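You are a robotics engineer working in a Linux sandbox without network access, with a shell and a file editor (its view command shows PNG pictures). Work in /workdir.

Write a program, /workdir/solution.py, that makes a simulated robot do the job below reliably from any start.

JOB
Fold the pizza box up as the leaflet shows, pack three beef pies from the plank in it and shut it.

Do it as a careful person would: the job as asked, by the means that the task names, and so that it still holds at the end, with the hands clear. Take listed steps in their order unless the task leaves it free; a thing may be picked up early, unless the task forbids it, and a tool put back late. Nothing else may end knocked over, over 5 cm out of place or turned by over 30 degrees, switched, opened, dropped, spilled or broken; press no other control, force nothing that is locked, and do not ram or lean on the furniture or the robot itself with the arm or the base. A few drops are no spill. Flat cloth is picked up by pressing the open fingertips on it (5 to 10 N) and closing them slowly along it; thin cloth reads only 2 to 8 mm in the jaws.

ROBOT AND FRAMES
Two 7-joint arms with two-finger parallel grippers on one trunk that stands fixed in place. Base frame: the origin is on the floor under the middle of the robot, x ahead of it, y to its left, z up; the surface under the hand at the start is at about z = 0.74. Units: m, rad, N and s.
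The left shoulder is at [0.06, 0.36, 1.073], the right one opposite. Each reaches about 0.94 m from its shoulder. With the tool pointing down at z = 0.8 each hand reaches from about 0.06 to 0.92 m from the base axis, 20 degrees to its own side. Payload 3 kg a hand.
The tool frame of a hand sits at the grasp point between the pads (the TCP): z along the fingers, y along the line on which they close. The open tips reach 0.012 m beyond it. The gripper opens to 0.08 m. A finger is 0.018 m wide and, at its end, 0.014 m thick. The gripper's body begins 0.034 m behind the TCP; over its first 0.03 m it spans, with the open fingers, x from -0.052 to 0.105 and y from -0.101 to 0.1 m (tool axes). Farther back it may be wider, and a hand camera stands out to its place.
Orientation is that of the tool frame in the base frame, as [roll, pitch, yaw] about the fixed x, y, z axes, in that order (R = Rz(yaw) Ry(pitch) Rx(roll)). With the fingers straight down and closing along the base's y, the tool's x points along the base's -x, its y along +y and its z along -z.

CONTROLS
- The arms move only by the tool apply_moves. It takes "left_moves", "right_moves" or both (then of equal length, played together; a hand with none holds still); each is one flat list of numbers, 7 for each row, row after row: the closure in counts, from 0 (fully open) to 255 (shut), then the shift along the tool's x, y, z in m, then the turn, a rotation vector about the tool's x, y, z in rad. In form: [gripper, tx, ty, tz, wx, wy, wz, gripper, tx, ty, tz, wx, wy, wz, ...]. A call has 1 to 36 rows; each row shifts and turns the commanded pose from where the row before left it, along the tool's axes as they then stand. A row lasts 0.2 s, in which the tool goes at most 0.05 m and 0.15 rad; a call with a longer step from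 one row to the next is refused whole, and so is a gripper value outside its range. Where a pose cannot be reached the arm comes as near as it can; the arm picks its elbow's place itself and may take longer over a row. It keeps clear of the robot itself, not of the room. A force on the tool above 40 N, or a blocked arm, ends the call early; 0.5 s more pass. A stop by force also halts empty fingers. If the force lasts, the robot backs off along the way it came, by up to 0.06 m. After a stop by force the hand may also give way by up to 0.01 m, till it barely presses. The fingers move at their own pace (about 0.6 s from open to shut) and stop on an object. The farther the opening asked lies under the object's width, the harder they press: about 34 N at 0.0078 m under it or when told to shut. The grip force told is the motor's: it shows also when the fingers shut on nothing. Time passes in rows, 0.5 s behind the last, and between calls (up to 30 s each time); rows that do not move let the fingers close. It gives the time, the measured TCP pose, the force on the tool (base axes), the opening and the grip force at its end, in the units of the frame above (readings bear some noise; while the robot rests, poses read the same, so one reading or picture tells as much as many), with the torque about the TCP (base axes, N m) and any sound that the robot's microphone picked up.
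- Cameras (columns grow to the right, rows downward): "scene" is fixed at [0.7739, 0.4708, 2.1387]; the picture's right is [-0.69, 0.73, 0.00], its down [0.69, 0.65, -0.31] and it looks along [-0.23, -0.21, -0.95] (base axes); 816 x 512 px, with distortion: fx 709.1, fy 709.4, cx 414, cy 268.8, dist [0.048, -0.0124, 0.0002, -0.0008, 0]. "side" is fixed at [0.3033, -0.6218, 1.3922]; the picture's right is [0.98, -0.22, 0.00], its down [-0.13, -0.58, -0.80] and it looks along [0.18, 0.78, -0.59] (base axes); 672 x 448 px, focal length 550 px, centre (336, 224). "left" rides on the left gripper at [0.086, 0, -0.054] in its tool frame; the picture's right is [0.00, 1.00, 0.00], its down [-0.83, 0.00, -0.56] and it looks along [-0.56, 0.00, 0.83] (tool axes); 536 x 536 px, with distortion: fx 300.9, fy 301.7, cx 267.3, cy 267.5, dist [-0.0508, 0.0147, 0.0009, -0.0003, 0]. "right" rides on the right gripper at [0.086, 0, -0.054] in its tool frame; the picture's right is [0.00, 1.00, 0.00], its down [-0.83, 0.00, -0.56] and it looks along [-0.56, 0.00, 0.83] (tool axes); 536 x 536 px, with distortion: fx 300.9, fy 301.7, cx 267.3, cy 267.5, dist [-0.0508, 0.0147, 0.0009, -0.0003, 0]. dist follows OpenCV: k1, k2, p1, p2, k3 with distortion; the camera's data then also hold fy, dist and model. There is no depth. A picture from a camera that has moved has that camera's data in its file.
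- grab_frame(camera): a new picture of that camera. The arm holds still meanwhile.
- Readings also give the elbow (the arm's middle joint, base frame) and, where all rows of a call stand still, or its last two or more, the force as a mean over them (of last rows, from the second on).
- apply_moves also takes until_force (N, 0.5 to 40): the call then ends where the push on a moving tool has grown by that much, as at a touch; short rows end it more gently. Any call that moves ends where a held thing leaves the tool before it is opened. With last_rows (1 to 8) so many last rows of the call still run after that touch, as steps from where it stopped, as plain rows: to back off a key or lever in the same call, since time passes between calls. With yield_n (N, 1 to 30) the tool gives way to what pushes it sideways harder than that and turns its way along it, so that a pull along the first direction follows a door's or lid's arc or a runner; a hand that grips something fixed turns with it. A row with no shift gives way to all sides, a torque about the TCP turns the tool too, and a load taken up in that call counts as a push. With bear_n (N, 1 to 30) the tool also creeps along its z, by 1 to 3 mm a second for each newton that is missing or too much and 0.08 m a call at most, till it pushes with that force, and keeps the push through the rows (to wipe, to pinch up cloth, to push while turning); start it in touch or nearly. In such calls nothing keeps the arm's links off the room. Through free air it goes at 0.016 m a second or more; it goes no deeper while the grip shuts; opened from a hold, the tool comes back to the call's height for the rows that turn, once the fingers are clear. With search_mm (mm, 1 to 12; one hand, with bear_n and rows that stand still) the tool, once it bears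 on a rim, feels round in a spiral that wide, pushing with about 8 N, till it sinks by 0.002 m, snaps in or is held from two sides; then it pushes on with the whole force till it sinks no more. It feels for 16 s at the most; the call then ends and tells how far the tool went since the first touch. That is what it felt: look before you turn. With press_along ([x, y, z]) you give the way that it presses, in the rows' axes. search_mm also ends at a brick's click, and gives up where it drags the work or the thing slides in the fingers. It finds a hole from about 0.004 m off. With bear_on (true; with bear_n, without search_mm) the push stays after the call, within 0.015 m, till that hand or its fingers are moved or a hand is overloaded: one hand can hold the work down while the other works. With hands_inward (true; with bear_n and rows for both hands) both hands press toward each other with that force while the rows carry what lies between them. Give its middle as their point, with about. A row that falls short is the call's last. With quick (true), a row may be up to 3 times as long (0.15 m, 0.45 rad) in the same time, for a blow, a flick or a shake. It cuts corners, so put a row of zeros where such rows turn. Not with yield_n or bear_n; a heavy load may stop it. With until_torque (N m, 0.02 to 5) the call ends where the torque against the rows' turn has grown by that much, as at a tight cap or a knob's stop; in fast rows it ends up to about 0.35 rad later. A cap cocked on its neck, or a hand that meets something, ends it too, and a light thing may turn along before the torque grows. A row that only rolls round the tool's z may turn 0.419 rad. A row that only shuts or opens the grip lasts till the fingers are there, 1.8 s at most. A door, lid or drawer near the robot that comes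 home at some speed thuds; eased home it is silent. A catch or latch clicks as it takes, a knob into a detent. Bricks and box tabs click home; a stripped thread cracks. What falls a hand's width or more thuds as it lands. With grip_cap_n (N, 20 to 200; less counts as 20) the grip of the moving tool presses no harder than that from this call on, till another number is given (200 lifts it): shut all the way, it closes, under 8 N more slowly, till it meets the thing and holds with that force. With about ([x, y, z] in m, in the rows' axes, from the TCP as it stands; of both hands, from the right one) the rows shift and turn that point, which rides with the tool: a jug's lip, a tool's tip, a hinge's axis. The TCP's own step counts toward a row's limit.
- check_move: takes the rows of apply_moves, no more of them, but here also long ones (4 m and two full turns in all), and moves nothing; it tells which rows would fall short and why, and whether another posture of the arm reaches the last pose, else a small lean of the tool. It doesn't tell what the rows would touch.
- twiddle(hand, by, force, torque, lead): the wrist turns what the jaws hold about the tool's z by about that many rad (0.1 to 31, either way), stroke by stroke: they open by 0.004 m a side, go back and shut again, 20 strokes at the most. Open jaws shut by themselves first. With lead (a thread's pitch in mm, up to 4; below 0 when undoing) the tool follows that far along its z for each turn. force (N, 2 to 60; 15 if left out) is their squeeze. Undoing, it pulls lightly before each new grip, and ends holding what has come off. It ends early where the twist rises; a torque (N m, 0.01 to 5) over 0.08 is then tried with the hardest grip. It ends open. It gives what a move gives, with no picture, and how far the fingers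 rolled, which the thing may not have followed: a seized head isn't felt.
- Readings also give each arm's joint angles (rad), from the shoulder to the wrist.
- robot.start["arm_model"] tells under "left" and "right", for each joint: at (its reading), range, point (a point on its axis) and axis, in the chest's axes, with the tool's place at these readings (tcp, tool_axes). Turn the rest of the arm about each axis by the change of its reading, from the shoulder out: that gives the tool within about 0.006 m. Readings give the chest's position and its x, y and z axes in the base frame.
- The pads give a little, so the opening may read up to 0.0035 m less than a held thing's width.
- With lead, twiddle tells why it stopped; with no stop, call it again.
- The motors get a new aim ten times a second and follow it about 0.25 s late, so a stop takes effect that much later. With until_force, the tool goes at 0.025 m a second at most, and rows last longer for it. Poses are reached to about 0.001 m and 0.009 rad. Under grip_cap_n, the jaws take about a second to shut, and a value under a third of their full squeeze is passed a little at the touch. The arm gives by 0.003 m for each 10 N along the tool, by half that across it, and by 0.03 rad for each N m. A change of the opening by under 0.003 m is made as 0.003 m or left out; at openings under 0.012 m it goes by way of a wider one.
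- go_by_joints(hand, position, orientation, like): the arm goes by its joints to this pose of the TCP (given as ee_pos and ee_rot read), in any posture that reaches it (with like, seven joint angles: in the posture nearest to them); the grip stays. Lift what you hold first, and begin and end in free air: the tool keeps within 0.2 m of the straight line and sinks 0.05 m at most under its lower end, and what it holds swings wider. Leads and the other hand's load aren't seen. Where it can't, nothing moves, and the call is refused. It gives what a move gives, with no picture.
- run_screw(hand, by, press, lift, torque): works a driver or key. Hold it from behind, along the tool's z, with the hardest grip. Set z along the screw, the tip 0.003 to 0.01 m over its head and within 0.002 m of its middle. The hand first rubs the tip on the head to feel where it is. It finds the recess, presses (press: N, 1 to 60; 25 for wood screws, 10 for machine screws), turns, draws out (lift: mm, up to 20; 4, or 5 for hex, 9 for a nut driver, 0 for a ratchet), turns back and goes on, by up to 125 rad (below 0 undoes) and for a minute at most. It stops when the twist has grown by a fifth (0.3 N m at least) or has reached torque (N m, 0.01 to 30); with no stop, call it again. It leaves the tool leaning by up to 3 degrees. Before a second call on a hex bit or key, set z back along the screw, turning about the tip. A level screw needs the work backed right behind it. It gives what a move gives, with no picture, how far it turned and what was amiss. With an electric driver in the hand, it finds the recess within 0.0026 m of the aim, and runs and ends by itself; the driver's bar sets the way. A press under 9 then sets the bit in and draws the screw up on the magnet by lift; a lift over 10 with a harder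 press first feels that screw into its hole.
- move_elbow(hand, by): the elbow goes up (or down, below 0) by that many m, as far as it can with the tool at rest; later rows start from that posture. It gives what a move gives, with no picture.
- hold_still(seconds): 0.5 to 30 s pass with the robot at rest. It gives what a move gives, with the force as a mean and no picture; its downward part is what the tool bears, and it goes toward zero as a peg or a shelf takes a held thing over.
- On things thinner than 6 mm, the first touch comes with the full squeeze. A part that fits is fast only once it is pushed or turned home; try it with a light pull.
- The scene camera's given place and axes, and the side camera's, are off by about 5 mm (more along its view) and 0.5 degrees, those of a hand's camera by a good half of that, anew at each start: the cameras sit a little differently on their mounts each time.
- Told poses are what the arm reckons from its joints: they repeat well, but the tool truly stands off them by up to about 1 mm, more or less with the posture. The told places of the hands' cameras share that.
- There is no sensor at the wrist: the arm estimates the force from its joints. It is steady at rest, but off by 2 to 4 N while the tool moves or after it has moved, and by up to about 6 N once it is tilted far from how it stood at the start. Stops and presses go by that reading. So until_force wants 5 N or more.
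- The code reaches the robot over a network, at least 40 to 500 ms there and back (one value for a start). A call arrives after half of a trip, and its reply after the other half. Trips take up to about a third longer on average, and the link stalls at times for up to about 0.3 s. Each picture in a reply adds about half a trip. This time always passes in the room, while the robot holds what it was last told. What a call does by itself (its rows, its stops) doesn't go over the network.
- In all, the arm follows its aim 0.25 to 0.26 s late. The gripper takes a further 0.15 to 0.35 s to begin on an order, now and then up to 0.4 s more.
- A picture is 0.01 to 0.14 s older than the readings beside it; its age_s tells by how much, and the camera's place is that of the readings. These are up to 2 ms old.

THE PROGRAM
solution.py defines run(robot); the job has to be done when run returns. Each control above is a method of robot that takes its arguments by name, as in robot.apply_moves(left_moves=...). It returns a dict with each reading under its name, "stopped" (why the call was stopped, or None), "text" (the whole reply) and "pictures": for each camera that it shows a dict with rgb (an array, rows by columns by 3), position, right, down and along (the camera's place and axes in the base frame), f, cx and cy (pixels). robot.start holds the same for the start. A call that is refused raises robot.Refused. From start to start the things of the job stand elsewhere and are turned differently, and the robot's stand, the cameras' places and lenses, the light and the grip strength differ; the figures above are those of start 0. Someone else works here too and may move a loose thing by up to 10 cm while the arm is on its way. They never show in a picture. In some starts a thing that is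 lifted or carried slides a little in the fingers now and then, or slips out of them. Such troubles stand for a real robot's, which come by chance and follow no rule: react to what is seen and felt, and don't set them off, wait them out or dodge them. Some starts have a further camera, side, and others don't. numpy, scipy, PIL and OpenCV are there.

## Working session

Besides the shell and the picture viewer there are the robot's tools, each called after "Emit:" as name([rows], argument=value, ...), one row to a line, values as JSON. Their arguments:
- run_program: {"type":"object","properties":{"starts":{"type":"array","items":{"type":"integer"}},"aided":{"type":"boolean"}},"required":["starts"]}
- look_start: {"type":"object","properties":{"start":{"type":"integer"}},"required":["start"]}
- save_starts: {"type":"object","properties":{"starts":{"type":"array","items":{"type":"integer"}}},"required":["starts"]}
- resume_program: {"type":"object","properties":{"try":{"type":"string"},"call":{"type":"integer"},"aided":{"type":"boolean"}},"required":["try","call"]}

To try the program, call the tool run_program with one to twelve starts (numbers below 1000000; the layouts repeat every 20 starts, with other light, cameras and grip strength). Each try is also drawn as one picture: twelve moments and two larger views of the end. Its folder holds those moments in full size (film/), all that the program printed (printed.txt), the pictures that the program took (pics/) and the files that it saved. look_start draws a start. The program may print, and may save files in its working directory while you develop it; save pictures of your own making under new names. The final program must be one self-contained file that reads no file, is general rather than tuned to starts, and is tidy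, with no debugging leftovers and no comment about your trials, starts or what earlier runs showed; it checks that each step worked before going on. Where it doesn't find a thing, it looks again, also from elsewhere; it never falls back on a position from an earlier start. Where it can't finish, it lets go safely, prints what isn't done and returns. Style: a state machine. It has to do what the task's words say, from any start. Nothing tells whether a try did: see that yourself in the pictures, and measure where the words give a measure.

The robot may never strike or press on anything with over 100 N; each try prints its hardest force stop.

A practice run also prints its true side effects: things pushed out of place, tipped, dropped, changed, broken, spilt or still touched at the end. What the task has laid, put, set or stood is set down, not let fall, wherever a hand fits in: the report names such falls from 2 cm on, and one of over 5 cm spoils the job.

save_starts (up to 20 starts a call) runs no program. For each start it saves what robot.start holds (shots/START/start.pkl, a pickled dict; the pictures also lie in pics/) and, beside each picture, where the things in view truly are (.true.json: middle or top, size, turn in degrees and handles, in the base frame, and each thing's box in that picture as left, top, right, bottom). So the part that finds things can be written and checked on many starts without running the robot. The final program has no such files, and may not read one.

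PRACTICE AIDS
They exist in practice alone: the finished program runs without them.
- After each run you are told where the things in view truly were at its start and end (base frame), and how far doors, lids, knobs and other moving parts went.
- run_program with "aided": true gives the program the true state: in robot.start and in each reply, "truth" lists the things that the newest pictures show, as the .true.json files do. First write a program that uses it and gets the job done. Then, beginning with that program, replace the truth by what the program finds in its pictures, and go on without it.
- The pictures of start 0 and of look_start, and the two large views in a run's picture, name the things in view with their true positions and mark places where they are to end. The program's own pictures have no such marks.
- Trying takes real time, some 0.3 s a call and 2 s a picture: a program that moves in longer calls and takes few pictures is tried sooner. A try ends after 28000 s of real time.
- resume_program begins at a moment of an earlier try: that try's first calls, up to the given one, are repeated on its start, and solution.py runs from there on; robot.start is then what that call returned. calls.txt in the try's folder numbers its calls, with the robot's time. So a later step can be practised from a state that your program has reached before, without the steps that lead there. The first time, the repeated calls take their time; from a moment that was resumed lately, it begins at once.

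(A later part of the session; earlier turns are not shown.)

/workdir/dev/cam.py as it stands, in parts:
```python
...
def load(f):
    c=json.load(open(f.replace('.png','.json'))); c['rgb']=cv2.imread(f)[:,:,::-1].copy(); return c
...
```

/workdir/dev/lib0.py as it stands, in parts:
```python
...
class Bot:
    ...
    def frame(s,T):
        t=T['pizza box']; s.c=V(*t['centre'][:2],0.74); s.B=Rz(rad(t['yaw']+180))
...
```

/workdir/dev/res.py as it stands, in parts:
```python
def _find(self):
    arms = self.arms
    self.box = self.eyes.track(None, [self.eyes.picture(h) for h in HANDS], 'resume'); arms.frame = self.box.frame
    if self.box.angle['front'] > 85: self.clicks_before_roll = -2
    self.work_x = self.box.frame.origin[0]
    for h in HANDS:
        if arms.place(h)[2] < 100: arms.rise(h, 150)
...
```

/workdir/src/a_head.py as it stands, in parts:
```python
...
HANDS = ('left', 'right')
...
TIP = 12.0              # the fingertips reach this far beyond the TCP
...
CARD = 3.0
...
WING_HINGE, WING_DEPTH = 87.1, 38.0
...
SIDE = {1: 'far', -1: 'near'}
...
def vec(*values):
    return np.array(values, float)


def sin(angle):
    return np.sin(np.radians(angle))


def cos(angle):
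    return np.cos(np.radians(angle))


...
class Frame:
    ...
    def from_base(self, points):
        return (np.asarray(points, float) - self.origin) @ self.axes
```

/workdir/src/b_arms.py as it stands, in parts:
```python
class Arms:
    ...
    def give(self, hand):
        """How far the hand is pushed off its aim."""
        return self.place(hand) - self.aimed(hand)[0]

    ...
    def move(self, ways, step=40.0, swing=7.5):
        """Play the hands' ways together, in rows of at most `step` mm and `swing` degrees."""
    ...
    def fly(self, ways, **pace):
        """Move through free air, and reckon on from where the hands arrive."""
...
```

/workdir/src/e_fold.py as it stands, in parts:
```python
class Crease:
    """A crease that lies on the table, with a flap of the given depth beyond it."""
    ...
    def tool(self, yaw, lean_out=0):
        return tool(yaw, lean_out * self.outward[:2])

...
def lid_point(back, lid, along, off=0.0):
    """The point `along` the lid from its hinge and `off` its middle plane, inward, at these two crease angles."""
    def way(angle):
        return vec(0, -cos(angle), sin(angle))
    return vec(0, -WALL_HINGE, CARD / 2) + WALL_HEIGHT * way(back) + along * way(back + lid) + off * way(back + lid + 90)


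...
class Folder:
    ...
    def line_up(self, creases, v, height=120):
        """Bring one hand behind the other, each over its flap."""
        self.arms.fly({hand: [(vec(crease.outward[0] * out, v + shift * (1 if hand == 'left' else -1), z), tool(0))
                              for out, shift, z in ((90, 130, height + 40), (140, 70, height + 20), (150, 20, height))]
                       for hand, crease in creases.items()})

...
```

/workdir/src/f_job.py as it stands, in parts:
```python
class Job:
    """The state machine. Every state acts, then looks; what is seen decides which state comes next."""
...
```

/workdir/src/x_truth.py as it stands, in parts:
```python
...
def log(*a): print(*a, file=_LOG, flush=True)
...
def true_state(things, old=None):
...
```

```bash
cd /workdir; cat src/f_job.py src/x_truth.py; cat dev/mk2.sh dev/res.py dev/last.sh
```

```text
class Job:
    """The state machine. Every state acts, then looks; what is seen decides which state comes next."""

    TRIES = {'pack': 8, 'front': 5}
    WORK_Y = -20.0
    SLOTS = ((36, 24, 0), (-36, 24, 0), (0, -38, -90))      # u, v and the hand's yaw for each pie

    def __init__(self, robot):
        self.arms = Arms(robot)
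        self.eyes = Eyes(robot)
        self.folder = Folder(self.arms)
        self.box = None
        self.work_x = None
        self.clicks_before_roll = None
        self.pies = []

    def run(self):
        state, tries = 'find', {}
        while state != 'done':
            tries[state] = tries.get(state, 0) + 1
            if tries[state] > self.TRIES.get(state, 3):
                self.let_go()
                print(f'Not finished: the step "{state}" did not succeed, and the steps after it are not done.')
                return
            try:
                getattr(self, state)()
            except Trouble as trouble:
                print(f'{state}: {trouble}')
                self.let_go()
            state = self.next_state(state)
        print('The box is folded, packed and shut.')

    def next_state(self, last):
        if self.box is None:
            return 'find'
        self.look(last)
        angle = self.box.angle

        def all_over(least, ending):
            return all(value >= least for name, value in angle.items() if name.endswith(ending))

        if self.loose_tabs():
            if angle['front'] > 82 and self.clicks_before_roll is not None:
                return 'tabs'
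            if not all_over(10, 'side') and not self.in_place():
                return 'place'
            if not all_over(60 if all_over(40, 'back ear') else 68, 'side'):
                return 'sides'
            if not all_over(75, 'back ear'):
                return 'back_ears'
            if not all_over(75, 'front ear'):
                return 'front_ears'
            return 'front' if angle['front'] < 28 else 'roll'
        if angle['lid'] > 65 and angle['back'] > 80:
            return 'done' if angle['lid'] > 86.5 else 'press'
        if angle['back'] + angle['lid'] < 5.5:
            return 'wings' if not all_over(35, 'wing') else 'flap' if angle['flap'] < 94 else 'lid_off_table'
        if angle['back'] < 28:
            return 'lid_up'
        return 'pack' if len(self.packed()) < 3 else 'shut'

    def view_from_above(self, left_v=80, right_v=-250, height=230):
        arms = self.arms
        goal = {'left': (vec(-30, left_v, height), tool(-15), 80), 'right': (vec(-30, right_v, height), tool(15), 80)}
        arms.fly({hand: [(vec(*arms.aimed(hand)[0][:2], max(height - 60, arms.aimed(hand)[0][2])),), goal[hand]]
                  for hand in HANDS})
        arms.lift_elbows()
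        return [self.eyes.picture(hand) for hand in HANDS]

    def look(self, after):
        high = self.box.angle['back'] > 25 or after in ('lid_up', 'shut')
        views = self.view_from_above(height=300 if high else 230)
        self.box = self.eyes.track(self.box, views, after)
        self.arms.frame = self.box.frame
        self.pies = self.eyes.pies(views, self.box, self.pies)

    def let_go(self):
        arms = self.arms
        for step in (arms.back_out, lambda: arms.rise('left', 150), lambda: arms.rise('right', 150)):
            try:
                step()
            except Trouble as trouble:
                print(f'letting go: {trouble}')

    def find(self):
        self.arms.frame = Frame(480, 40, 0)
        views = self.view_from_above(160, -160, 260)
        self.box = self.eyes.find(views)
        self.arms.frame = self.box.frame
        for left, right in (((0, 120, 200, -90), (0, -260, 200, 0)), ((-20, 150, 170, 40), (0, -240, 200, 90)),
                            ((-30, 80, 280, -15), (-20, -250, 170, -40))):
            self.arms.fly({hand: (vec(*pose[:3]), tool(pose[3])) for hand, pose in zip(HANDS, (left, right))})
            views += [self.eyes.picture(hand) for hand in HANDS]
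        self.box = self.eyes.calibrate(self.box, views)
        self.pies = self.eyes.pies(views, self.box, [])

    def work_place(self):
        """Square to the robot, as near as the table allows, and clear of the pies' plank."""
        x = self.work_x or 435
        y = min([self.WORK_Y] + [pie[1] - 300 for pie in self.pies if abs(pie[0] - x) < 150])
        return Frame(x, max(y, -50), 0)

    def in_place(self):
        here, goal = self.box.frame, self.work_place()
        return self.work_x and np.abs(here.origin - goal.origin).max() < 12 and abs(here.heading) < 3

    def table_reaches(self, x):
        """Feel with a fingertip, beside the card, whether the table's top reaches to x."""
        arms = self.arms
        spots = [vec(x, y, TABLE_Z) for y in (0, 50, -50, 100, -100, 150, -150, -200, -250, -300)]
        free = [spot for spot, (u, v, _) in zip(spots, self.box.frame.from_base(spots)) if abs(u) > 165 or not -390 < v < 225]
        if not free:
            return True
        arms.frame = Frame(x, free[0][1], 0)
        hand, other, away = ('left', 'right', -300) if free[0][1] >= 0 else ('right', 'left', 300)
        arms.fly({hand: (vec(0, 0, 120), tool(0), 0), other: (vec(130, away, 200), tool(0))})
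        arms.fly({hand: [(vec(0, 0, TIP + 10),), (vec(0, 0, TIP + 4),)]})
        arms.move({hand: [(vec(0, 0, TIP - 4),)] * 2}, step=2.5)
        found = arms.give(hand)[2] > 2
        arms.rise(hand, 60)
        arms.frame = self.box.frame
        return found

    def place(self):
        """Slide the flat card to where both arms can work on it."""
        if self.work_x is None:
            found_x = self.box.frame.origin[0]
            self.work_x = next((x for x in np.arange(np.clip(found_x + 20, 405, 435), 560, 30)
                                if x > found_x - 45 or self.table_reaches(x - 115)), 560)
            self.look('feel')
        self.folder.slide(self.work_place())
        self.box.frame = self.arms.frame

    def sides(self):
        self.folder.fold_sides(self.box.angle)

    def ears(self, end):
        self.folder.fold_ears(end, [s for s in SIDE if self.box.angle[f'{SIDE[s]} {END[end]} ear'] < 75])

    def back_ears(self):
        self.ears(-1)

    def front_ears(self):
        self.ears(1)

    def front(self):
        self.folder.raise_front(self.box.angle)

    def roll(self):
        self.clicks_before_roll = self.arms.clicks
        self.folder.roll_front(self.box.angle)
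        self.folder.seat_tabs(self.loose_tabs())

    def tabs(self):
        self.folder.straddle_front()
        self.folder.seat_tabs(self.loose_tabs())

    def loose_tabs(self):
        return 2 if self.clicks_before_roll is None else max(0, 2 - (self.arms.clicks - self.clicks_before_roll))

    def wings(self):
        self.folder.fold_wings(self.box.angle)

    def flap(self):
        self.folder.fold_flap(self.box.angle['flap'])

    def lid_off_table(self):
        self.folder.start_lid(self.box.angle['flap'])

    def lid_up(self):
        self.folder.raise_lid(self.box.angle['back'] + self.box.angle['lid'])

    def packed(self):
        return [pie for pie in self.pies if np.abs(self.box.frame.from_base(pie)[:2]).max() < 70]

    def pack(self):
        arms, frame = self.arms, self.box.frame
        packed = [frame.from_base(pie) for pie in self.packed()]
        loose = [p for p in map(frame.from_base, self.pies) if np.abs(p[:2]).max() >= 70]
        if not loose:
            views = self.view_from_above(330, -250, 260)
            self.pies = self.eyes.pies(views, self.box, self.pies)
            return
        pie = min(loose, key=lambda p: p[1])
        others = [p - pie for p in loose if p is not pie]
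        yaw = max((0, -30, 30, -60, 60, -90), key=lambda a: -max(
            [0.5] + [abs(tool(a)[:, 1] @ gap) / np.linalg.norm(gap) for gap in others if np.linalg.norm(gap) < 130]))
        arms.fly({'left': (vec(*pie[:2], 130), tool(yaw), 76)})
        arms.lift_elbows()
        pie = frame.from_base(self.eyes.pie_near(self.eyes.picture('left'), frame.to_base(pie)))
        bottom = pie[2] - 14
        arms.fly({'left': [(vec(*pie[:2], 90),), (vec(*pie[:2], bottom + 40),)]})
        arms.move({'left': (vec(*pie[:2], bottom + 18),)}, step=10)
        arms.grip('left', 50)
        u, v, yaw = max(self.SLOTS, key=lambda slot: min([56] + [np.linalg.norm(p[:2] - slot[:2]) for p in packed]))
        arms.move({'left': [(vec(*pie[:2], bottom + 28),), (vec(*pie[:2], 80),), (vec(u, v, 80), tool(yaw)),
                            (vec(u, v, 32),), (vec(u, v, 26),), (vec(u, v, CARD + 18),)]}, step=30)
        arms.grip('left', 64)
        arms.rise('left', 120)
        self.pies = [p for p in self.pies if np.linalg.norm(p - frame.to_base(pie)) > 40] + [frame.to_base((u, v, 17))]

    def shut(self):
        self.folder.shut_lid(self.box.angle)

    def press(self):
        self.folder.press_lid()


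def run(robot):
    Job(robot).run()
# ---------------- development only: perception from the truth, logs and data
import pickle
np.set_printoptions(precision=1, suppress=True, linewidth=200)
_LOG = open('log.txt', 'w')
def log(*a): print(*a, file=_LOG, flush=True)
NAMES = {'left side':'far side','right side':'near side','left front ear':'far front ear','right front ear':'near front ear','left back ear':'far back ear','right back ear':'near back ear','front wall':'front','wall top':'top','inner wall':'inner','back wall':'back','lid':'lid','left lid wing':'far wing','right lid wing':'near wing','lid flap':'flap'}
SHORT = {'far side':'fS','near side':'nS','far front ear':'fFe','near front ear':'nFe','far back ear':'fBe','near back ear':'nBe','far wing':'fW','near wing':'nW'}
def show(angle, prev=None): return ' '.join('%s=%.0f'%(SHORT.get(k,k),v) for k,v in angle.items() if abs(v-(prev or {}).get(k,0))>1.5)
class TBox:
    def __init__(s, frame, angle): s.frame, s.angle = frame, dict(angle)
_ANG = {}
def true_state(things, old=None):
    T = {t['name'].replace('pizza box ',''): t for t in things}
    angle = dict(old.angle) if old else {k: 0.0 for k in NAMES.values()}
    angle.update(_ANG); angle.update({NAMES[k]: t['now'] for k, t in T.items() if k in NAMES})
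    _ANG.update(angle)
    if 'pizza box' not in T: return TBox(old.frame if old else None, angle)
    t = T['pizza box']; th = (t['yaw']+360) % 360-180; A = [(0,0)]; P = [t['centre'][:2]]
    ref = {'left side':(91.5,0),'right side':(-91.5,0),'back wall':(0,-96.5),'front wall':(0,96.5)}
    if abs(angle['back']) < 1:
        ref['lid'] = (0,-144.8)
        if abs(angle['lid']) < 1: ref.update({'left lid wing':(87.1,-236.3),'right lid wing':(-87.1,-236.3),'lid flap':(0,-328)})
    for k, q in ref.items():
        if k in T: A.append(q); P.append(T[k]['pivot'][:2])
    A = np.array(A,float); P = np.array(P)*1000
    if len(A) > 3:
        a = A-A.mean(0); p = P-P.mean(0); th = np.degrees(np.arctan2((a[:,0]*p[:,1]-a[:,1]*p[:,0]).sum(), (a*p).sum()))
    return TBox(Frame(*(P.mean(0)-turn((0,0,th))[:2,:2]@A.mean(0)), th), angle)
def true_pies(things):
    out = []
    for t in things:
        if t['name'] == 'beef pie' and all(np.linalg.norm(vec(*t['centre'])*1000-p) > 10 for p in out): out.append(vec(*t['centre'])*1000)
    return out
DATA = []; _NOW = [0]
class TruthEyes:
    def __init__(s, robot): s.robot = robot; s.n = 0; s.state = None
    def picture(s, camera):
        r = s.robot.grab_frame(camera=camera); v = dict(r['pictures'][camera], truth=r['truth'], name=camera, n=s.n, time=_NOW[0]); s.n += 1
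        return v
    def _things(s, views): return [t for v in views for t in v['truth']]
    def _save(s, tag, views, old):
        st = s.state
        DATA.append(dict(tag=tag, views=[{k: x for k, x in v.items() if k != 'rgb'} for v in views], pose=(*st.frame.origin[:2], st.frame.heading), angle=dict(st.angle), pies=true_pies(s._things(views))))
        pickle.dump(DATA, open('data.pkl', 'wb'))
        log('%-13s t=%.0f box %.0f %.0f %.1f' % (tag, views[-1]['time'], *st.frame.origin[:2], st.frame.heading), show(st.angle, old and old.angle))
    def track(s, box, views, tag):
        views = views+[s.picture(c) for c in ('scene', 'side') if c in s.robot.start['pictures']]
        old = s.state; s.state = true_state(s._things(views), old); s._save(tag, views, old); return TBox(s.state.frame, s.state.angle)
    def find(s, views): return s.track(None, views, 'first')
    def calibrate(s, box, views): return s.track(box, views, 'calib')
    def pies(s, views, box, known):
        new = true_pies(s._things(views))
        return new+[p for p in known if all(np.linalg.norm(p-q) > 40 for q in new)][:3-len(new)]
    def pie_near(s, view, p):
        s._save('pie', [view], s.state); return min(true_pies(view['truth']), key=lambda q: np.linalg.norm(q-p))
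def _swivel(s, h):
    d = s.measured(h)[0][:2]-SHOULDER[h]; e = 1000*vec(*s.reply[h+'_elbow'][:2])-SHOULDER[h]
    return (d[0]*e[1]-d[1]*e[0])/np.linalg.norm(d)
_TRACE = open('trace.txt', 'w'); _take0 = Arms._take; _play0 = Arms._play
def _trace(s, hands, mark=''):
    import sys
    _NOW[0] = s.reply['time']; f = sys._getframe(1); names = []
    while f: names.append(f.f_code.co_name); f = f.f_back
    who = '/'.join([n for n in names if n not in ('_trace','_play','move','fly','run','<module>','_run_code','_run_module_code','run_path','_run_module_as_main','<genexpr>')][:2])
    ang = {NAMES[k]: t['now'] for t in s.reply.get('truth', []) for k in [t['name'].replace('pizza box ','')] if k in NAMES}
    _ANG.update(ang); prev = getattr(s, '_ang', {}); ch = show(ang, prev); s._ang = {**prev, **{k: v for k, v in ang.items() if abs(v-prev.get(k,0)) > 1.5}}
    line = '%s%.0f %s '%(mark, s.reply['time'], who)+' '.join('%s%s e%s F%s w%.0f'%(h[0], s.place(h).round(0), s.give(h), (s.frame.axes.T@vec(*s.reply[h+'_contact_force'])).round(0), s.width(h)) for h in hands)+' elb %.0f %.0f '%(_swivel(s,'left'), _swivel(s,'right'))+ch
    line = line.replace('. ',' ').replace('.]',']').replace('[ ','[').replace('[ ','[').replace('  ',' ').replace('  ',' ')
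    print(line, file=_TRACE, flush=True); return line
def _play(s, chains):
    try: _play0(s, chains)
    except Trouble:
        log(_trace(s, chains, 'STOP ')); log('   ', (s.reply['stopped'] or '')[:110], *_extra(s)); raise
    _trace(s, chains)
    if _extra(s): log('  NOTE t=%.0f'%s.reply['time'], *_extra(s))
def _extra(s): return [l[:200] for l in s.reply['text'].split('\n') if l.strip() and not l.startswith(('left_','right_','time','chest','stop','hardest')) and 'joints allow' not in l]
Arms._play = _play
_let_go0 = Job.let_go
def _let_go(s):
    import sys
    log('  TROUBLE', str(sys.exc_info()[1])[:80]); _let_go0(s); s._troubles = getattr(s, '_troubles', 0)+1
    if s._troubles >= MAX_TROUBLES: raise SystemExit
Job.let_go = _let_go
MAX_TROUBLES = 3
_run0 = run
def run(robot):
    try: _run0(robot)
    except SystemExit: pass
#!/bin/bash
cd /workdir; cat src/a_head.py src/b_arms.py src/e_fold.py src/f_job.py src/x_truth.py > solution.py; echo "Eyes = TruthEyes" >> solution.py; [ -n "$1" ] && cat $1 >> solution.py; python -m py_compile solution.py
def _find(self):
    arms = self.arms
    self.box = self.eyes.track(None, [self.eyes.picture(h) for h in HANDS], 'resume'); arms.frame = self.box.frame
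    if self.box.angle['front'] > 85: self.clicks_before_roll = -2
    self.work_x = self.box.frame.origin[0]
    for h in HANDS:
        if arms.place(h)[2] < 100: arms.rise(h, 150)
Job.find = _find
#!/bin/bash
# prints the logs of the newest batch of runs
n=$(ls /workdir/runs | sort -V | tail -1 | cut -d_ -f1); date
for d in $(ls -d /workdir/runs/${n}_* | sort -V); do echo "== $d"; cut -c1-${1:-250} $d/log.txt | tail -${2:-200}; tail -4 $d/printed.txt | cut -c1-200; done
```

```bash
cd /workdir; awk '$1>=395' runs/070_start15/trace.txt | grep -v '^STOP [0-3]' | cut -c1-260 | sed -n 1,60p; echo; grep -n "" runs/070_start15/calls.txt | tail -5 | cut -c1-200
```

```text
397 pack l[-36 24 21] e[0.4 -0.3 -0.2] F[2 3 -1] w49 elb -15 19 
399 grip/pack l[-36 24 21] e[0.5 -0.2 -0.1] F[2 3 -1] w64 elb -16 19 
400 rise/pack l[-36 24 120] e[-0.3 -0.1 -0.1] F[1 2 -1] w64 elb -9 19 
402 view_from_above/look l[-29 81 299] e[1 0.6 -0.7] F[2 3 -1] w80 r[-30 -250 299] e[0 0 -0.8] F[-1 0 -0] w80 elb 17 19 
406 pack l[102 546 131] e[-0.9 -0.1 0.9] F[1 1 -0] w76 elb -55 19 
408 pack l[103 546 52] e[0 0.2 0 ] F[2 1 -0] w76 elb -88 19 
409 pack l[103 545 30] e[0.4 -0.9 0.4] F[1 1 -1] w76 elb -90 19 
411 grip/pack l[103 545 30] e[-0.1 -0.6 0 ] F[1 1 -1] w50 elb -91 19 
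411 grip/pack l[103 545 30] e[-0.1 -0.6 0 ] F[1 1 -1] w50 elb -91 19 
418 pack l[1 -38 21] e[0.6 -0.1 0.3] F[1 2 -1] w50 elb -24 19 
419 grip/pack l[1 -38 21] e[0.9 -0.3 0.1] F[2 2 -1] w64 elb -25 19 
421 rise/pack l[1 -38 120] e[0.6 0.3 0.2] F[1 1 -1] w64 elb -17 19 
424 view_from_above/look l[-29 80 299] e[0.7 -0.1 -0.6] F[3 2 0] w80 r[-30 -250 300] e[0.3 -0.3 0.4] F[0 -0 -1] w80 elb 19 19 
428 line_up/shut_lid l[-150 -208 260] e[-0.3 -0.3 0 ] F[1 2 -0] w80 r[150 -248 261] e[0.4 -0.3 1.1] F[-1 -1 -2] w80 elb 2 -0 
429 shut_lid/shut l[-136 -235 153] e[-0.4 0 0.9] F[2 4 0] w0 r[135 -235 154] e[0.7 -0.7 0.8] F[-1 0 0] w0 elb -13 -9 
432 shut_lid/shut l[-98 -228 160] e[-3.3 -0.3 -0.4] F[-8 2 -0] w0 r[97 -227 160] e[2.3 0.2 -0.3] F[8 -0 -2] w0 elb -14 -7 nW=96 fW=96
438 shut_lid/shut l[-95 117 69] e[-0.2 -0 -0.6] F[2 1 -0] w0 r[97 117 68] e[2.2 0.1 -1.2] F[-0 0 0] w0 elb 6 -50 fW=98 nW=98 fBe=172 nBe=172 lid=106
440 shut_lid/shut l[-126 117 69] e[0.5 -0.2 -0.6] F[1 2 -2] w0 r[130 117 69] e[3 -0.1 -0.5] F[-1 0 -1] w0 elb 9 -47 
443 fall_out/shut_lid l[-92 247 189] e[-0.7 0.4 -0.6] F[1 2 -1] w0 r[93 -13 189] e[1.9 0.3 -1.4] F[-1 1 -0] w0 elb -104 -12 back=51
447 view_from_above/look l[-30 80 300] e[0.2 -0.5 0.3] F[1 1 0] w80 r[-34 -248 300] e[-3.6 2.3 -0.3] F[-0 1 0] w80 elb -37 -7 
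450 line_up/shut_lid l[-150 40 260] e[-0.1 0.2 0.1] F[2 1 0] w80 r[153 -2 261] e[3.1 -2 1.2] F[-1 0 1] w80 elb -95 -22 
453 shut_lid/shut l[-103 19 88] e[-0.2 -0.8 0 ] F[0 1 1] w0 r[104 20 87] e[1 0.1 -0.5] F[-1 1 0] w0 elb -68 -50 
455 shut_lid/shut l[-95 20 87] e[-0.6 0.6 0.1] F[-5 1 2] w0 r[97 19 87] e[1.9 -1.2 0.2] F[4 0 -1] w0 elb -66 -49 fW=101 fBe=170 lid=104 back=53
462 shut_lid/shut l[-95 118 70] e[-0.2 0.7 0.1] F[-2 1 1] w0 r[97 116 70] e[2.5 -0.6 0.3] F[2 0 1] w0 elb -57 -49 fW=98 fBe=172 lid=102
STOP 464 shut_lid/shut l[-115 117 71] e[0 0 0] F[2 1 -0] w0 r[127 116 69] e[0 0 0] F[-1 0 0] w0 elb -56 -42 
465 back_out/let_go l[-97 117 69] e[0.3 -0.5 -0.4] F[1 1 -1] w0 r[108 117 70] e[-0.1 0 0.6] F[-0 0 -0] w0 elb -55 -47 
467 rise/<lambda> l[-98 116 150] e[-0.2 -0.1 0.5] F[0 2 -3] w0 elb -180 -46 
468 rise/<lambda> r[108 117 150] e[0.9 -0 -0.4] F[-1 0 0] w0 elb -180 -45 
472 view_from_above/look l[-30 80 300] e[-0.4 0.1 -0.3] F[0 2 -2] w80 r[-30 -249 300] e[-0.4 1.1 0.5] F[-1 -0 -1] w80 elb -174 24 
478 line_up/shut_lid l[-150 39 260] e[-0.1 0.2 0.3] F[1 3 -1] w80 r[150 -2 260] e[0.2 -1.3 -0.1] F[-1 1 0] w80 elb -84 -32 
STOP 480 shut_lid/shut l[-149 22 177] e[0 0 0] F[1 2 -1] w0 r[149 20 155] e[0 0 0] F[-2 -1 0] w0 elb -295 -47 
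482 rise/<lambda> l[-149 23 191] e[-0.1 0.7 0 ] F[3 1 -1] w0 elb -297 -47 
483 rise/<lambda> r[148 20 168] e[-0.8 0 -1.1] F[-2 -0 0] w0 elb -297 -46 

273:273 474.6 s grab_frame
274:274 478.4 s apply_moves
275:275 480.3 s apply_moves
276:276 481.5 s apply_moves
277:277 483.4 s apply_moves
```

```bash
cd /workdir; ls runs/047*; tail -75 runs/047*/solution.py; cat runs/047*/log.txt | cut -c1-250 | tail -40
```

```text
calls.txt
film
film.png
log.txt
pics
printed.txt
solution.py
    b.fly('right',[(V(-150,-330,130),ori(30))]); b.raise_elbow('left')
    b.free(left=(V(0,-150,130),ori(-90)),right=(V(0,-380,120),ori(90))); b.locate('side')
    press(b,'left',0,-180,ori(-90,(0,6)),w=80,deep=9)
    lift_edge(b,'right',(0,-328),(0,-1),90,37.5); bend(b,'right',(0,-328),(0,-1),90,37.5,18,top,6,lean=6)
    unpress(b,'left'); b.raise_elbow('left'); b.raise_elbow('right')
def lidpt(al,la,r,d=0):
    "point r along the lid and d off its inner face, with the back wall at al and the lid hinge at la"
    e=lambda a: V(0,-cos(a),sin(a))
    return V(0,-96.5,1.5)+48.3*e(al)+r*e(al+la)+d*e(al+la+90)
def raise_lid(b,top=48,fa=98):
    b.free(left=(V(0,20,130),ori(-90),80),right=(V(0,-322,110),ori(0),36)); b.locate('side')
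    press(b,'left',0,15,ori(-90,(0,8)),w=80,deep=5,z0=3)
    G=lambda a,flex=0,k=0: (lidpt(a,0,183.2+k)+24*V(0,-cos(a+fa-flex),sin(a+fa-flex)),ori(0,(0,a+fa-flex-90)))
    b.fly('right',[(V(0,-320,70),G(0)[1],36),G(0)]); b.go('right',[(None,None,0)]*5); b.brief('right','  pinch')
    for part in np.array_split(np.linspace(3,top,12),3):
        b.go('right',[G(a,min(a/2,10)) for a in part]); b.brief('right','  lid %.0f'%part[-1])
    b.last=b.r.hold_still(seconds=1.5)
    b.go('right',[G(a,min(a/2,10)*(a-22)/(top-22)) for a in np.linspace(top,22,5)]); b.brief('right','  down')
    b.go('right',[(None,None,36)]*4); p,R=b.aim('right')
    b.fly('right',[(p-R[:,2]*45,),(V(0,-370,150),ori(45),0)]); b.brief('right','  rest'); b.locate('side')
def push_lid(b,a0,a1=110,lean=20):
    R=ori(90,(0,-lean))
    def P(a,gap=0):
        k=np.interp(a,[10,45],[11,22]); al=min(a,90)
        r=183.2 if a<90-lean else 183.2-k
        la=max(0,a-90)+np.interp(a,[20,40],[0,8])*(a<90)+8*(a>=90)
        p=lidpt(al,la,r,-1.5)+V(0,-gap,0)
        return p-R@V(-9,0,12-(k if a<90-lean else 0)),R,0
    p,R,_=P(a0-1,14); b.fly('right',[(p+V(0,-30,60),R),(p+V(0,-20,0),),(p,)]); b.brief('right','  under')
    for part in np.array_split(np.linspace(a0,a1-8,18),6):
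        b.go('right',[P(a) for a in part]); b.brief('right','  lid %.0f'%part[-1])
    b.last=b.r.hold_still(seconds=6); b.brief('right','  held')
    b.fly('right',[P(a,4) for a in np.linspace(a1-8,42,7)]); b.brief('right','  rest')
    p,_=b.aim('right'); b.fly('right',[(p+V(0,-60,20),),(V(0,-360,260),ori(45))])
    unpress(b,'left',130); b.locate('side')
def pies(b,ws=(53,53,53)):
    T=b.r.grab_frame(camera='scene')['truth']+b.r.grab_frame(camera='side')['truth']+b.r.grab_frame(camera='left')['truth']
    P=[]
    for t in T:
        if t['name']=='beef pie' and all(np.linalg.norm(V(*t['centre'])*1000-p)>10 for p in P): P.append(V(*t['centre'])*1000)
    log(P)
    for p,(u,v,yaw),w in zip(P,((36,25,0),(-36,25,0),(0,-37,-90)),ws):
        q=b.B.T@(p-b.c)
        b.fly('left',[(V(*q[:2],120),ori(0),76),(V(*q[:2],50),),(V(*q[:2],30),)]); b.brief('left','at pie')
        b.go('left',[(None,None,w)]*4); b.brief('left','  gripped'); log('  grip',b.last['left_gripper_force'])
        b.go('left',[(V(*q[:2],40),),(V(*q[:2],85),),(None,),(None,),(None,)]); log('  grip',b.last['left_gripper_force'],b.last['left_contact_force'])
        b.go('left',[(V(u,v,85),ori(yaw)),(V(u,v,30),),(V(u,v,21),)]); b.brief('left','  down')
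        b.go('left',[(None,None,66)]*4); b.fly('left',(V(u,v,120),))
    b.locate('side')
def shut(b,al0,la0,w0,r=150,d=24,lean=14,end=77,x1=83,drag=60):
    R={h:ori(0,(lean*SIDE[h],0)) for h in SIDE}
    T=lambda h,x,al,la,dz=0,d=d,dv=0: lidpt(al,la,r,d)+V(SIDE[h]*x,dv,dz)-R[h]@V(9*SIDE[h],0,12)
    def show(tag):
        T=b.look('side'); t=T.get('pizza box',{})
        log(tag,'t=%.0f'%b.last['time'],*['%s u%.1f F%s'%(h[0],b.at(h,(9*SIDE[h],0,12))[0],b.F(h).round(0)) for h in SIDE],b.elbows(),b.angles(T),(b.B.T@(V(*t['centre'])*1000-b.c)) if t else '',t.get('yaw'),t.get('tilt'))
    D=lambda h,w: d-38+38*sin(w)
    b.free(left=(T('left',135,al0,la0,70)+V(0,80,0),R['left'],0),right=(T('right',135,al0,la0,70)+V(0,-60,0),R['right'],0)); b.raise_elbow('right'); b.raise_elbow('left')
    b.free(**{h:[(T(h,135,al0,la0,60),R[h]),(T(h,88.6+38*cos(w0[h])+3,al0,la0,0,D(h,w0[h])),)] for h in SIDE}); show('beside')
    b.move(**{h:[(T(h,88.6+38*cos(w)-3-3*k,al0,la0,0,D(h,w)),) for k in np.linspace(0,1,9) for w in [w0[h]+k*(90-w0[h])]]+[(T(h,x1,al0,la0),)] for h in SIDE}); show('squeezed')
    way=[(a,np.interp(a,[al0,90],[la0,22]),0) for a in np.linspace(al0,90,10)[1:]]+[(90,22+k,k*7) for k in range(1,7)]+[(90,a,np.interp(a,[28,55,77],[42,drag-3,drag])) for a in np.linspace(28,end,16)[1:]]
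    for part in np.array_split(np.array(way),10):
        b.move(**{h:[(T(h,x1,a,l,0,dv=dv),) for a,l,dv in part] for h in SIDE}); show('  %.0f %.0f %.0f'%tuple(part[-1]))
    b.last=b.r.hold_still(seconds=3)
    b.move(**{h:[(T(h,x,90,end,dv=drag),) for x in(86,90,96,104,115)] for h in SIDE}); show('released')
    b.free(**{h:[(T(h,135,90,end,60,dv=drag),)] for h in SIDE}); show('away'); b.locate('side')
def press_lid(b):
    b.fly('right',(V(-150,-200,160),ori(0))); b.raise_elbow('left')
    b.fly('left',[(V(0,65,150),ori(0),40),(V(0,65,110),)])
    for z in(90,75,68,64,62,60): b.go('left',[(V(0,65,z),)],step=5); b.brief('left','press %d'%z)
    b.last=b.r.hold_still(seconds=5); b.fly('left',[(V(0,65,80),),(V(0,65,200),)]); b.locate('side','left')
    b.last=b.r.hold_still(seconds=20); b.quiet=(); b.locate('side','left','scene')
def run(robot):
    b=Bot(robot); b.quiet=['far','near','fFe','nFe','front','top','inner','flap']
    b.locate('side')
    shut(b,39.5,9,{'left':51.6,'right':36}); press_lid(b)
box [462.4 126.4] 3.3 fBe=90.3 nBe=90.0 back=39.5 lid=9.0 fW=51.6
  elbow right -215 -> -44 right hand out of reach, approached as far as the arm can: row 1
  elbow left -112 -> -15 left hand out of reach, approached as far as the arm can: row 1
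beside t=344 l u115.5 F[-3. -2.  0.] r u-122.2 F[-1.  1. -0.] elb -8 -7 fBe=90.3 nBe=90.0 back=39.5 lid=9.0 fW=51.6 nW=36.1 [-0.4 -0.4  1. ] -177.0 0
squeezed t=347 l u86.6 F[ 6. -3. -2.] r u-84.0 F[-11.   0.  -1.] elb -9 -7 fBe=90.3 nBe=90.0 back=39.0 lid=9.3 fW=97.8 nW=94.0 [1.6 0.5 2. ] -176.0 0
  56 13 0 t=348 l u85.7 F[ 5. -3. -0.] r u-84.2 F[-10.  -2.  -0.] elb -12 -2 fBe=90.3 nBe=90.0 back=54.0 lid=11.2 fW=98.3 nW=95.2 [ 1.2 10.5  1. ] -177.0 0
  73 18 0 t=349 l u85.0 F[ 6. -3.  1.] r u-84.1 F[-8. -2.  2.] elb -13 2 fBe=90.3 nBe=90.0 back=55.5 lid=30.7 fW=98.9 nW=95.1 [ 1.8 20.5  1. ] -177.0 0
  90 22 0 t=350 l u84.1 F[ 4. -1.  2.] r u-84.4 F[-8. -0. -0.] elb -16 1 fBe=90.3 nBe=90.0 back=56.4 lid=54.8 fW=99.8 nW=95.3 [ 1.8 20.5  1. ] -177.0 0
  90 25 21 t=352 l u84.7 F[ 3. -2.  2.] r u-84.6 F[-6. -1. -2.] elb -17 5 fBe=90.3 nBe=90.0 back=71.2 lid=47.0 fW=99.0 nW=95.5 [ 0.8 20.6  1. ] -177.0 0
  90 28 42 t=353 l u84.1 F[ 2. -5. -0.] r u-84.8 F[-8. -1. -1.] elb -17 5 fBe=90.3 nBe=90.0 lid=35.9 fW=99.2 nW=96.7 [ 0.  24.6  1. ] -177.0 0
  90 38 47 t=354 l u84.4 F[ 3. -2. -1.] r u-84.3 F[-8. -1. -1.] elb -19 4 fBe=90.3 nBe=90.0 lid=41.4 fW=99.7 nW=96.9 [ 0.2 27.6  1. ] -177.0 0
  90 48 53 t=355 l u84.1 F[ 3. -2. -2.] r u-84.7 F[-8. -2. -0.] elb -22 5 fBe=90.3 nBe=90.0 lid=50.4 fW=100.4 nW=96.7 [-0.4 34.7  1. ] -178.0 0
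  90 57 57 t=356 l u84.2 F[ 4. -4. -1.] r u-84.2 F[-7. -1.  2.] elb -25 5 nBe=90.1 lid=59.5 fW=101.0 nW=97.1 [-0.1 39.7  1. ] -178.0 0
  90 67 59 t=358 l u83.8 F[ 3. -2. -2.] r u-84.4 F[-8. -1.  3.] elb -29 6 nBe=90.1 lid=68.9 fW=102.2 nW=97.2 [-0.  40.7  1. ] -178.0 0
  90 77 60 t=359 l u83.5 F[ 2. -1. -3.] r u-84.9 F[-8. -0.  3.] elb -34 7 nBe=90.1 lid=77.9 fW=102.0 nW=96.7 [-0.9 42.7  1. ] -178.0 0
released t=364 l u114.2 F[-3. -3. -0.] r u-113.6 F[-1.  2.  0.] elb -40 9 nBe=90.1 lid=78.0 fW=87.1 nW=87.1 [-1.  41.7  1. ] -178.0 0
away t=365 l u134.2 F[-4. -1. -2.] r u-133.7 F[-2.  0. -1.] elb -34 6 nBe=90.1 lid=78.0 fW=87.1 nW=87.1 [-1.  41.7  1. ] -178.0 0
box [459.2 168.4] 2.3 nBe=90.1 lid=78.0 fW=87.1 nW=87.1
  elbow left -34 -> -34 left hand out of reach, approached as far as the arm can: row 1
press 90 l t=372 p [ 0.3 65.6 90.7] e [0.3 0.6 0.7] F [-1. -1.  0.] w39.8 elb -17 1 | back=90.5 lid=78.5 fW=87.2 nW=87.2 
press 75 l t=373 p [ 0.1 65.1 75. ] e [0.1 0.1 0. ] F [-1. -0.  0.] w40.1 elb -21 1 | back=90.5 lid=84.7 fW=87.4 nW=87.4 
press 68 l t=374 p [ 0.3 65.1 68.5] e [0.3 0.1 0.5] F [-2. -2.  1.] w39.8 elb -22 1 | back=90.5 lid=87.2 fW=87.5 nW=87.5 
press 64 l t=374 p [ 0.1 65.3 64.8] e [0.1 0.3 0.8] F [-3. -1.  2.] w39.8 elb -23 1 | back=90.5 lid=88.8 fW=87.6 nW=87.6 
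press 62 l t=375 p [ 0.3 65.2 64. ] e [0.3 0.2 2. ] F [-3. -1.  4.] w39.8 elb -24 1 | back=90.5 lid=89.1 fW=87.6 nW=87.6 
press 60 l t=376 p [ 0.3 65.2 63.7] e [0.3 0.2 3.7] F [-5. -1. 10.] w39.8 elb -24 1 | back=90.5 lid=89.3 fW=87.6 nW=87.6 
box [459.8 166.4] 2.3 nBe=90.0 back=90.5 lid=89.4 fW=87.6 nW=87.6
box [459.8 166.4] 2.3 far=89.1 near=89.1 nFe=89.6 nBe=90.0 front=89.5 top=80.9 inner=98.1 back=90.5 lid=89.4 fW=87.6 nW=87.6 flap=101.4
```

```bash
cd /workdir; awk '$2>=418 && $2<=429' runs/070_start15/calls.txt; echo; awk '$2>=452 && $2<=466' runs/070_start4/calls.txt; grep -E "lid_up|lid_off|pack " runs/070_start*/log.txt | cut -c1-200; grep -E "raise_lid|start_lid|hold_tray" runs/070_start4/trace.txt | cut -c1-200;  grep -E "raise_lid" runs/070_start15/trace.txt | cut -c1-200; python - <<'E'
import pickle
d=pickle.load(open('/workdir/runs/070_start15/data.pkl','rb'))
for v in d[-3]['views']:
    print(v['name'],[t['name'].replace('pizza box ','') for t in v['truth']])
print([t for t in d[-3]['views'][2]['truth']][:3])
E
```

```text
241 419.1 s apply_moves
242 420.7 s apply_moves
243 424.0 s apply_moves
244 424.1 s grab_frame
245 424.3 s grab_frame
246 424.5 s grab_frame
247 424.6 s grab_frame
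248 427.5 s apply_moves
249 428.9 s apply_moves

249 452.9 s apply_moves
250 455.0 s apply_moves
251 456.7 s apply_moves
252 460.1 s apply_moves
253 460.3 s grab_frame
254 460.6 s grab_frame
255 460.9 s grab_frame
256 461.3 s grab_frame
257 464.1 s apply_moves
runs/070_start15/log.txt:lid_off_table t=330 box 415 -17 0.3 back=12 lid=-2 flap=99
runs/070_start15/log.txt:lid_up        t=362 box 416 -17 0.6 back=37 lid=6 flap=102
runs/070_start15/log.txt:pack          t=382 box 416 -17 0.6 
runs/070_start15/log.txt:pack          t=402 box 416 -17 0.6 
runs/070_start15/log.txt:pack          t=424 box 416 -17 0.6 
runs/070_start4/log.txt:lid_off_table t=355 box 444 -16 -0.7 back=12 lid=-2 flap=100
runs/070_start4/log.txt:lid_up        t=390 box 445 -16 1.0 back=32 lid=8 nW=33 flap=102
runs/070_start4/log.txt:pack          t=411 box 445 -16 0.9 
runs/070_start4/log.txt:pack          t=430 box 445 -16 0.9 
runs/070_start4/log.txt:STOP 433 pack l[-4 217 221] e[0 0 0] F[0 -1 -1] w76 elb 90 36 
runs/070_start4/log.txt:pack          t=438 box 445 -16 0.9 
runs/070_start4/log.txt:pack          t=460 box 445 -16 0.9 
327 start_lid/lid_off_table r[ 0 -321 120] e[0.3 0.6 -0.1] F[1 0 0] w36 elb 28 6 
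330 hold_tray/start_lid l[0 37 150] e[0.2 0.8 0 ] F[1 -0 2] w80 elb -36 7 
332 press/hold_tray l[-0 36 20] e[-0 -0.2 0.5] F[3 1 0] w80 elb -46 7 
333 press/hold_tray l[0 36 17] e[0.3 -0.3 6.4] F[-4 2 18] w80 elb -46 7 
335 start_lid/lid_off_table r[-0 -325 26] e[-0.2 -1 0.7] F[1 -1 0] w36 elb -46 -42 
337 grip/start_lid r[-0 -324 26] e[-0.1 0.6 0.3] F[2 2 0] w3 elb -46 -42 flap=99
340 start_lid/lid_off_table r[-1 -219 198] e[-0.9 0.3 -0.3] F[3 -2 -0] w3 elb -46 14 flap=89 lid=12
346 start_lid/lid_off_table r[-0 -295 115] e[-0.1 -0.2 -0.4] F[3 -4 1] w3 elb -47 7 flap=100 lid=2
348 grip/start_lid r[-0 -295 116] e[-0.3 -0 0 ] F[1 -0 -1] w36 elb -47 7 lid=-2
350 start_lid/lid_off_table r[ 0 -319 190] e[0.1 0.8 0.2] F[0 1 -1] w36 elb -47 11 back=12
352 rise/start_lid l[-0 36 139] e[-0.3 0.3 -0.6] F[2 -0 -1] w80 elb -27 11 
359 raise_lid/lid_up r[ 0 -379 145] e[0.1 -0.4 -0.1] F[2 0 -0] w0 elb 20 -19 
362 hold_tray/raise_lid l[-0 36 150] e[-0.2 0.3 0.4] F[0 0 0] w80 elb -27 -19 
364 press/hold_tray l[-0 37 19] e[-0 0.6 -0.3] F[1 -1 0] w80 elb -29 -19 
366 press/hold_tray l[1 36 17] e[0.7 -0.5 6.6] F[-1 1 18] w80 elb -29 -19 
367 raise_lid/lid_up r[-0 -348 35] e[-0.3 -0.2 -0.1] F[1 -2 -0] w0 elb -29 34 
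372 raise_lid/lid_up r[1 -74 215] e[1.5 -5.1 0.9] F[7 -19 2] w0 elb -32 -3 flap=146 lid=24 nW=29
381 raise_lid/lid_up r[ 0 -265 157] e[0.2 1.3 0.3] F[0 -2 1] w0 elb -30 -16 flap=102 lid=10 nW=33
384 raise_lid/lid_up r[ 0 -340 270] e[0.2 0 -0.4] F[2 1 0] w0 elb -30 6 back=32
386 rise/raise_lid l[0 36 140] e[0.3 -0.5 -0.2] F[2 -1 1] w80 elb -21 6 
334 raise_lid/lid_up r[ 0 -378 146] e[0 0 0.5] F[-2 0 0] w0 elb 13 -58 
336 hold_tray/raise_lid l[0 36 149] e[0.1 0.3 -1 ] F[-1 2 0] w80 elb -9 -58 
341 raise_lid/lid_up r[-0 -348 35] e[-0.2 -0.1 -0.5] F[-1 0 -0] w0 elb -1 71 
346 raise_lid/lid_up r[1 -70 214] e[0.6 -0.8 -0.1] F[-1 -2 1] w0 elb -2 -17 flap=120 lid=20
354 raise_lid/lid_up r[-0 -267 157] e[-0.4 -0.7 0.1] F[-1 1 -0] w0 elb -2 -52 flap=102 lid=7
357 raise_lid/lid_up r[-0 -340 270] e[-0.1 0.5 -0.1] F[-0 -1 -2] w0 elb -2 -18 back=38
359 rise/raise_lid l[-0 37 140] e[-0.2 1.2 0.4] F[2 1 -2] w80 elb -5 -18 
left ['pizza box', 'beef pie', 'inside', 'beef pie', 'beef pie', 'lid flap', 'lid', 'right lid wing', 'left lid wing', 'wall top', 'inner wall', 'front wall', 'left front ear', 'right side', 'left side', 'back wall']
right ['pizza box', 'beef pie', 'inside', 'beef pie', 'beef pie', 'lid flap', 'lid', 'right lid wing', 'left lid wing', 'wall top', 'inner wall', 'front wall', 'left front ear', 'right side', 'left side', 'back wall']
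scene ['pizza box', 'beef pie', 'inside', 'beef pie', 'beef pie', 'lid flap', 'lid', 'right lid wing', 'left lid wing', 'wall top', 'inner wall', 'front wall', 'left front ear', 'right side', 'left side', 'back wall']
side ['pizza box', 'beef pie', 'inside', 'beef pie', 'beef pie', 'lid flap', 'lid', 'right lid wing', 'left lid wing', 'wall top', 'inner wall', 'front wall', 'left front ear', 'right side', 'left side', 'back wall']
[{'name': 'pizza box', 'centre': [0.416, -0.017, 0.741], 'size': [0.183, 0.193, 0.003], 'yaw': -179.0, 'tilt': 0, 'foot_top_z': [0.74, 0.743]}, {'name': 'beef pie', 'centre': [0.452, 0.008, 0.757], 'size': [0.056, 0.056, 0.028], 'yaw': 107.0, 'tilt': 0, 'foot_top_z': [0.743, 0.771]}, {'name': 'pizza box inside', 'top': [0.416, -0.019, 0.743], 'size': [0.156, 0.156], 'yaw': -179.0}]
```

```bash
cd /workdir; cat > dev/x1.py <<'E'
def peek(job, tag, hands=HANDS):
    arms = job.arms
    r = arms.robot.grab_frame(camera='side' if 'side' in arms.robot.start['pictures'] else 'scene'); st = true_state(r['truth'], job.eyes.state)
    t = [t for t in r['truth'] if t['name'] == 'pizza box']; a = st.angle
    c = arms.frame.from_base(vec(*t[0]['centre'])*1000) if t else vec(0,0,0)
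    log('%-16s back %.0f lid %.0f W %.0f %.0f Be %.0f %.0f tray %s tilt %s yaw %.0f'%(tag, a['back'], a['lid'], a['far wing'], a['near wing'], a['far back ear'], a['near back ear'], c.round(0), t[0]['tilt'] if t else '', t[0]['yaw'] if t else 0),
        *['%s%s'%(h[0], arms.give(h)) for h in hands])
    return st, c
def shut_lid(job):
    self = job.folder; angle = job.box.angle
    arms, along, off, held = self.arms, 150, 24, 83
    sign = {'left': -1, 'right': 1}
    back, lid = angle['back'], angle['lid']
    wings = {hand: angle[SIDE[s] + ' wing'] for hand, s in sign.items()}
    creases = {hand: Crease((0, 0), (s, 0), 0) for hand, s in sign.items()}
    axes = {hand: tool(15*s, (14*s, 0)) for hand, s in sign.items()}
    corner = {hand: min((axes[hand] @ (x, y, TIP) for x in (-9, 9) for y in (-14, 14)), key=lambda c: s*c[0]) for hand, s in sign.items()}
    log(corner)
    def beside(hand, out, back, lid, wing=90, ahead=0.0, above=0.0):
        point = lid_point(back, lid, along, off - WING_DEPTH * (1 - sin(wing))) + (sign[hand]*out, ahead, above)
        return point - corner[hand], axes[hand], 0
    def rim(wing): return WING_HINGE + CARD / 2 + WING_DEPTH * cos(wing)
    self.line_up(creases, lid_point(back, lid, along, off)[1], 260)
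    arms.fly({hand: [beside(hand, 138, back, lid, above=60), beside(hand, rim(wing) + 8, back, lid, wing)] for hand, wing in wings.items()})
    arms.move({hand: [beside(hand, rim(w) - 3 - 3 * k / 8, back, lid, w) for k, w in enumerate(np.linspace(wing, 90, 9))] + [beside(hand, held, back, lid)] for hand, wing in wings.items()})
    peek(job, 'held')
    T0 = back+lid
    for T in (55, 65, 75, 85, 95, 102, 109, 116, 123, 130, 140, 150, 167):
        way = []
        for t in np.linspace(T0, T, 4)[1:]:
            b = np.interp(t, (back+lid, 60, 80, 100, 115, 125), (back, 50, 66, 78, 86, 90)); way.append((b, t-b, np.interp(t, (60, 135, 167), (0, 45, 55))))
        arms.move({hand: [beside(hand, held, b, l, ahead=ahead) for b, l, ahead in way] for hand in HANDS}); T0 = T
        st, c = peek(job, '%.0f %.0f +%.0f'%way[-1])
        if max(st.angle['far back ear'], st.angle['near back ear']) > 120: break
    b, l, drag = way[-1]
    arms.move({hand: [beside(hand, out, b, l, ahead=drag) for out in (86, 90, 96, 104, 115)] for hand in HANDS}); peek(job, 'released')
def run(robot):
    job = Job(robot); _find(job); shut_lid(job)
E
cat dev/res.py dev/x1.py > /tmp/x.py; dev/mk2.sh /tmp/x.py
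```

```text
(no output)
```

Emit:
resume_program(try="070_start15", call=243, aided=true)

```text
start 15: the program ran to its end; ended at 454 s after 34 calls; force stops 1, the hardest at 40 N; side effects: pz box right dust is still touched; picture: runs/071_start15/film.png
truly, at the start (base frame, m): pizza box middle [0.387, 0.09, 0.741], turned -175.0 degrees; beef pie middle [0.513, 0.53, 0.766], turned -144.0 degrees; pizza box inside top [0.388, 0.088, 0.743], turned -175.0 degrees; beef pie middle [0.378, 0.388, 0.766], turned 136.0 degrees; beef pie middle [0.436, 0.467, 0.766], turned 176.0 degrees; plank middle [0.441, 0.463, 0.746], turned -44.0 degrees; pizza box left side middle [0.503, 0.101, 0.741], turned to 0.0 degrees (shut 90.0, open 0.0); pizza box left back ear middle [0.513, -0.019, 0.741], turned to 0.0 degrees (shut 90.0, open 0.0); pizza box left front ear middle [0.491, 0.222, 0.741], turned to -0.0 degrees (shut 90.0, open 0.0); pizza box back wall middle [0.398, -0.03, 0.741], turned to -0.0 degrees (shut 90.0, open 0.0); pizza box front wall middle [0.376, 0.21, 0.741], turned to -0.0 degrees (shut 90.0, open 0.0); pizza box wall top middle [0.374, 0.238, 0.741], turned to -0.0 degrees (shut 90.0, open 0.0); pizza box inner wall middle [0.371, 0.264, 0.741], turned to 0.0 degrees (shut 90.0, open 0.0); box leaflet middle [0.692, -0.086, 0.873], turned -95.0 degrees; pizza box right side middle [0.272, 0.079, 0.741], turned to 0.0 degrees (shut 90.0, open 0.0); pizza box left lid wing middle [0.515, -0.139, 0.741], turned to 0.0 degrees (shut 90.0, open 0.0)
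truly, at the end (base frame, m): pizza box middle [0.41, 0.265, 0.741], turned -180.0 degrees; beef pie middle [0.445, 0.326, 0.757], turned 105.0 degrees; pizza box inside top [0.41, 0.263, 0.743], turned -180.0 degrees; beef pie middle [0.367, 0.326, 0.757], turned 135.0 degrees; beef pie middle [0.406, 0.287, 0.757], turned 128.0 degrees; pizza box right back ear middle [0.345, 0.172, 0.766], turned to 90.4 degrees (shut 90.0, open 0.0); pizza box left back ear middle [0.475, 0.172, 0.766], turned to 90.2 degrees (shut 90.0, open 0.0); pizza box right lid wing middle [0.311, 0.178, 0.884], turned to 49.5 degrees (shut 90.0, open 0.0); pizza box left lid wing middle [0.51, 0.178, 0.884], turned to 47.0 degrees (shut 90.0, open 0.0); pizza box back wall middle [0.41, 0.166, 0.766], turned to 83.5 degrees (shut 90.0, open 0.0); pizza box lid middle [0.41, 0.164, 0.881], turned to 7.3 degrees (shut 90.0, open 0.0); pizza box right side middle [0.318, 0.265, 0.766], turned to 88.9 degrees (shut 90.0, open 0.0); pizza box left side middle [0.502, 0.265, 0.766], turned to 88.6 degrees (shut 90.0, open 0.0); box leaflet middle [0.694, -0.086, 0.873], turned -95.0 degrees; pizza box lid flap middle [0.41, 0.185, 0.968], turned to 102.1 degrees (shut 90.0, open 0.0); pizza box right front ear middle [0.347, 0.358, 0.766], turned to 89.6 degrees (shut 90.0, open 0.0)
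truly, parts that move: pizza box left side turns from 90 (shut) to 0 (open) degrees: 0 at the start, 0 to 137.4 on the way, 88.6 at the end; pizza box left back ear turns from 90 (shut) to 0 (open) degrees: 0 at the start, -4.3 to 157.1 on the way, 90.2 at the end; pizza box left front ear turns from 90 (shut) to 0 (open) degrees: -0 at the start, -4.2 to 156.2 on the way, 89.9 at the end; pizza box back wall turns from 90 (shut) to 0 (open) degrees: -0 at the start, -0.7 to 90.5 on the way, 83.5 at the end; pizza box front wall turns from 90 (shut) to 0 (open) degrees: -0 at the start, -0 to 90.7 on the way, 89.5 at the end; pizza box wall top turns from 90 (shut) to 0 (open) degrees: -0 at the start, -0.2 to 89.7 on the way, 79.9 at the end; pizza box inner wall turns from 90 (shut) to 0 (open) degrees: 0 at the start, 0 to 108.3 on the way, 99.1 at the end; pizza box right side turns from 90 (shut) to 0 (open) degrees: 0 at the start, 0 to 137.1 on the way, 88.9 at the end
```

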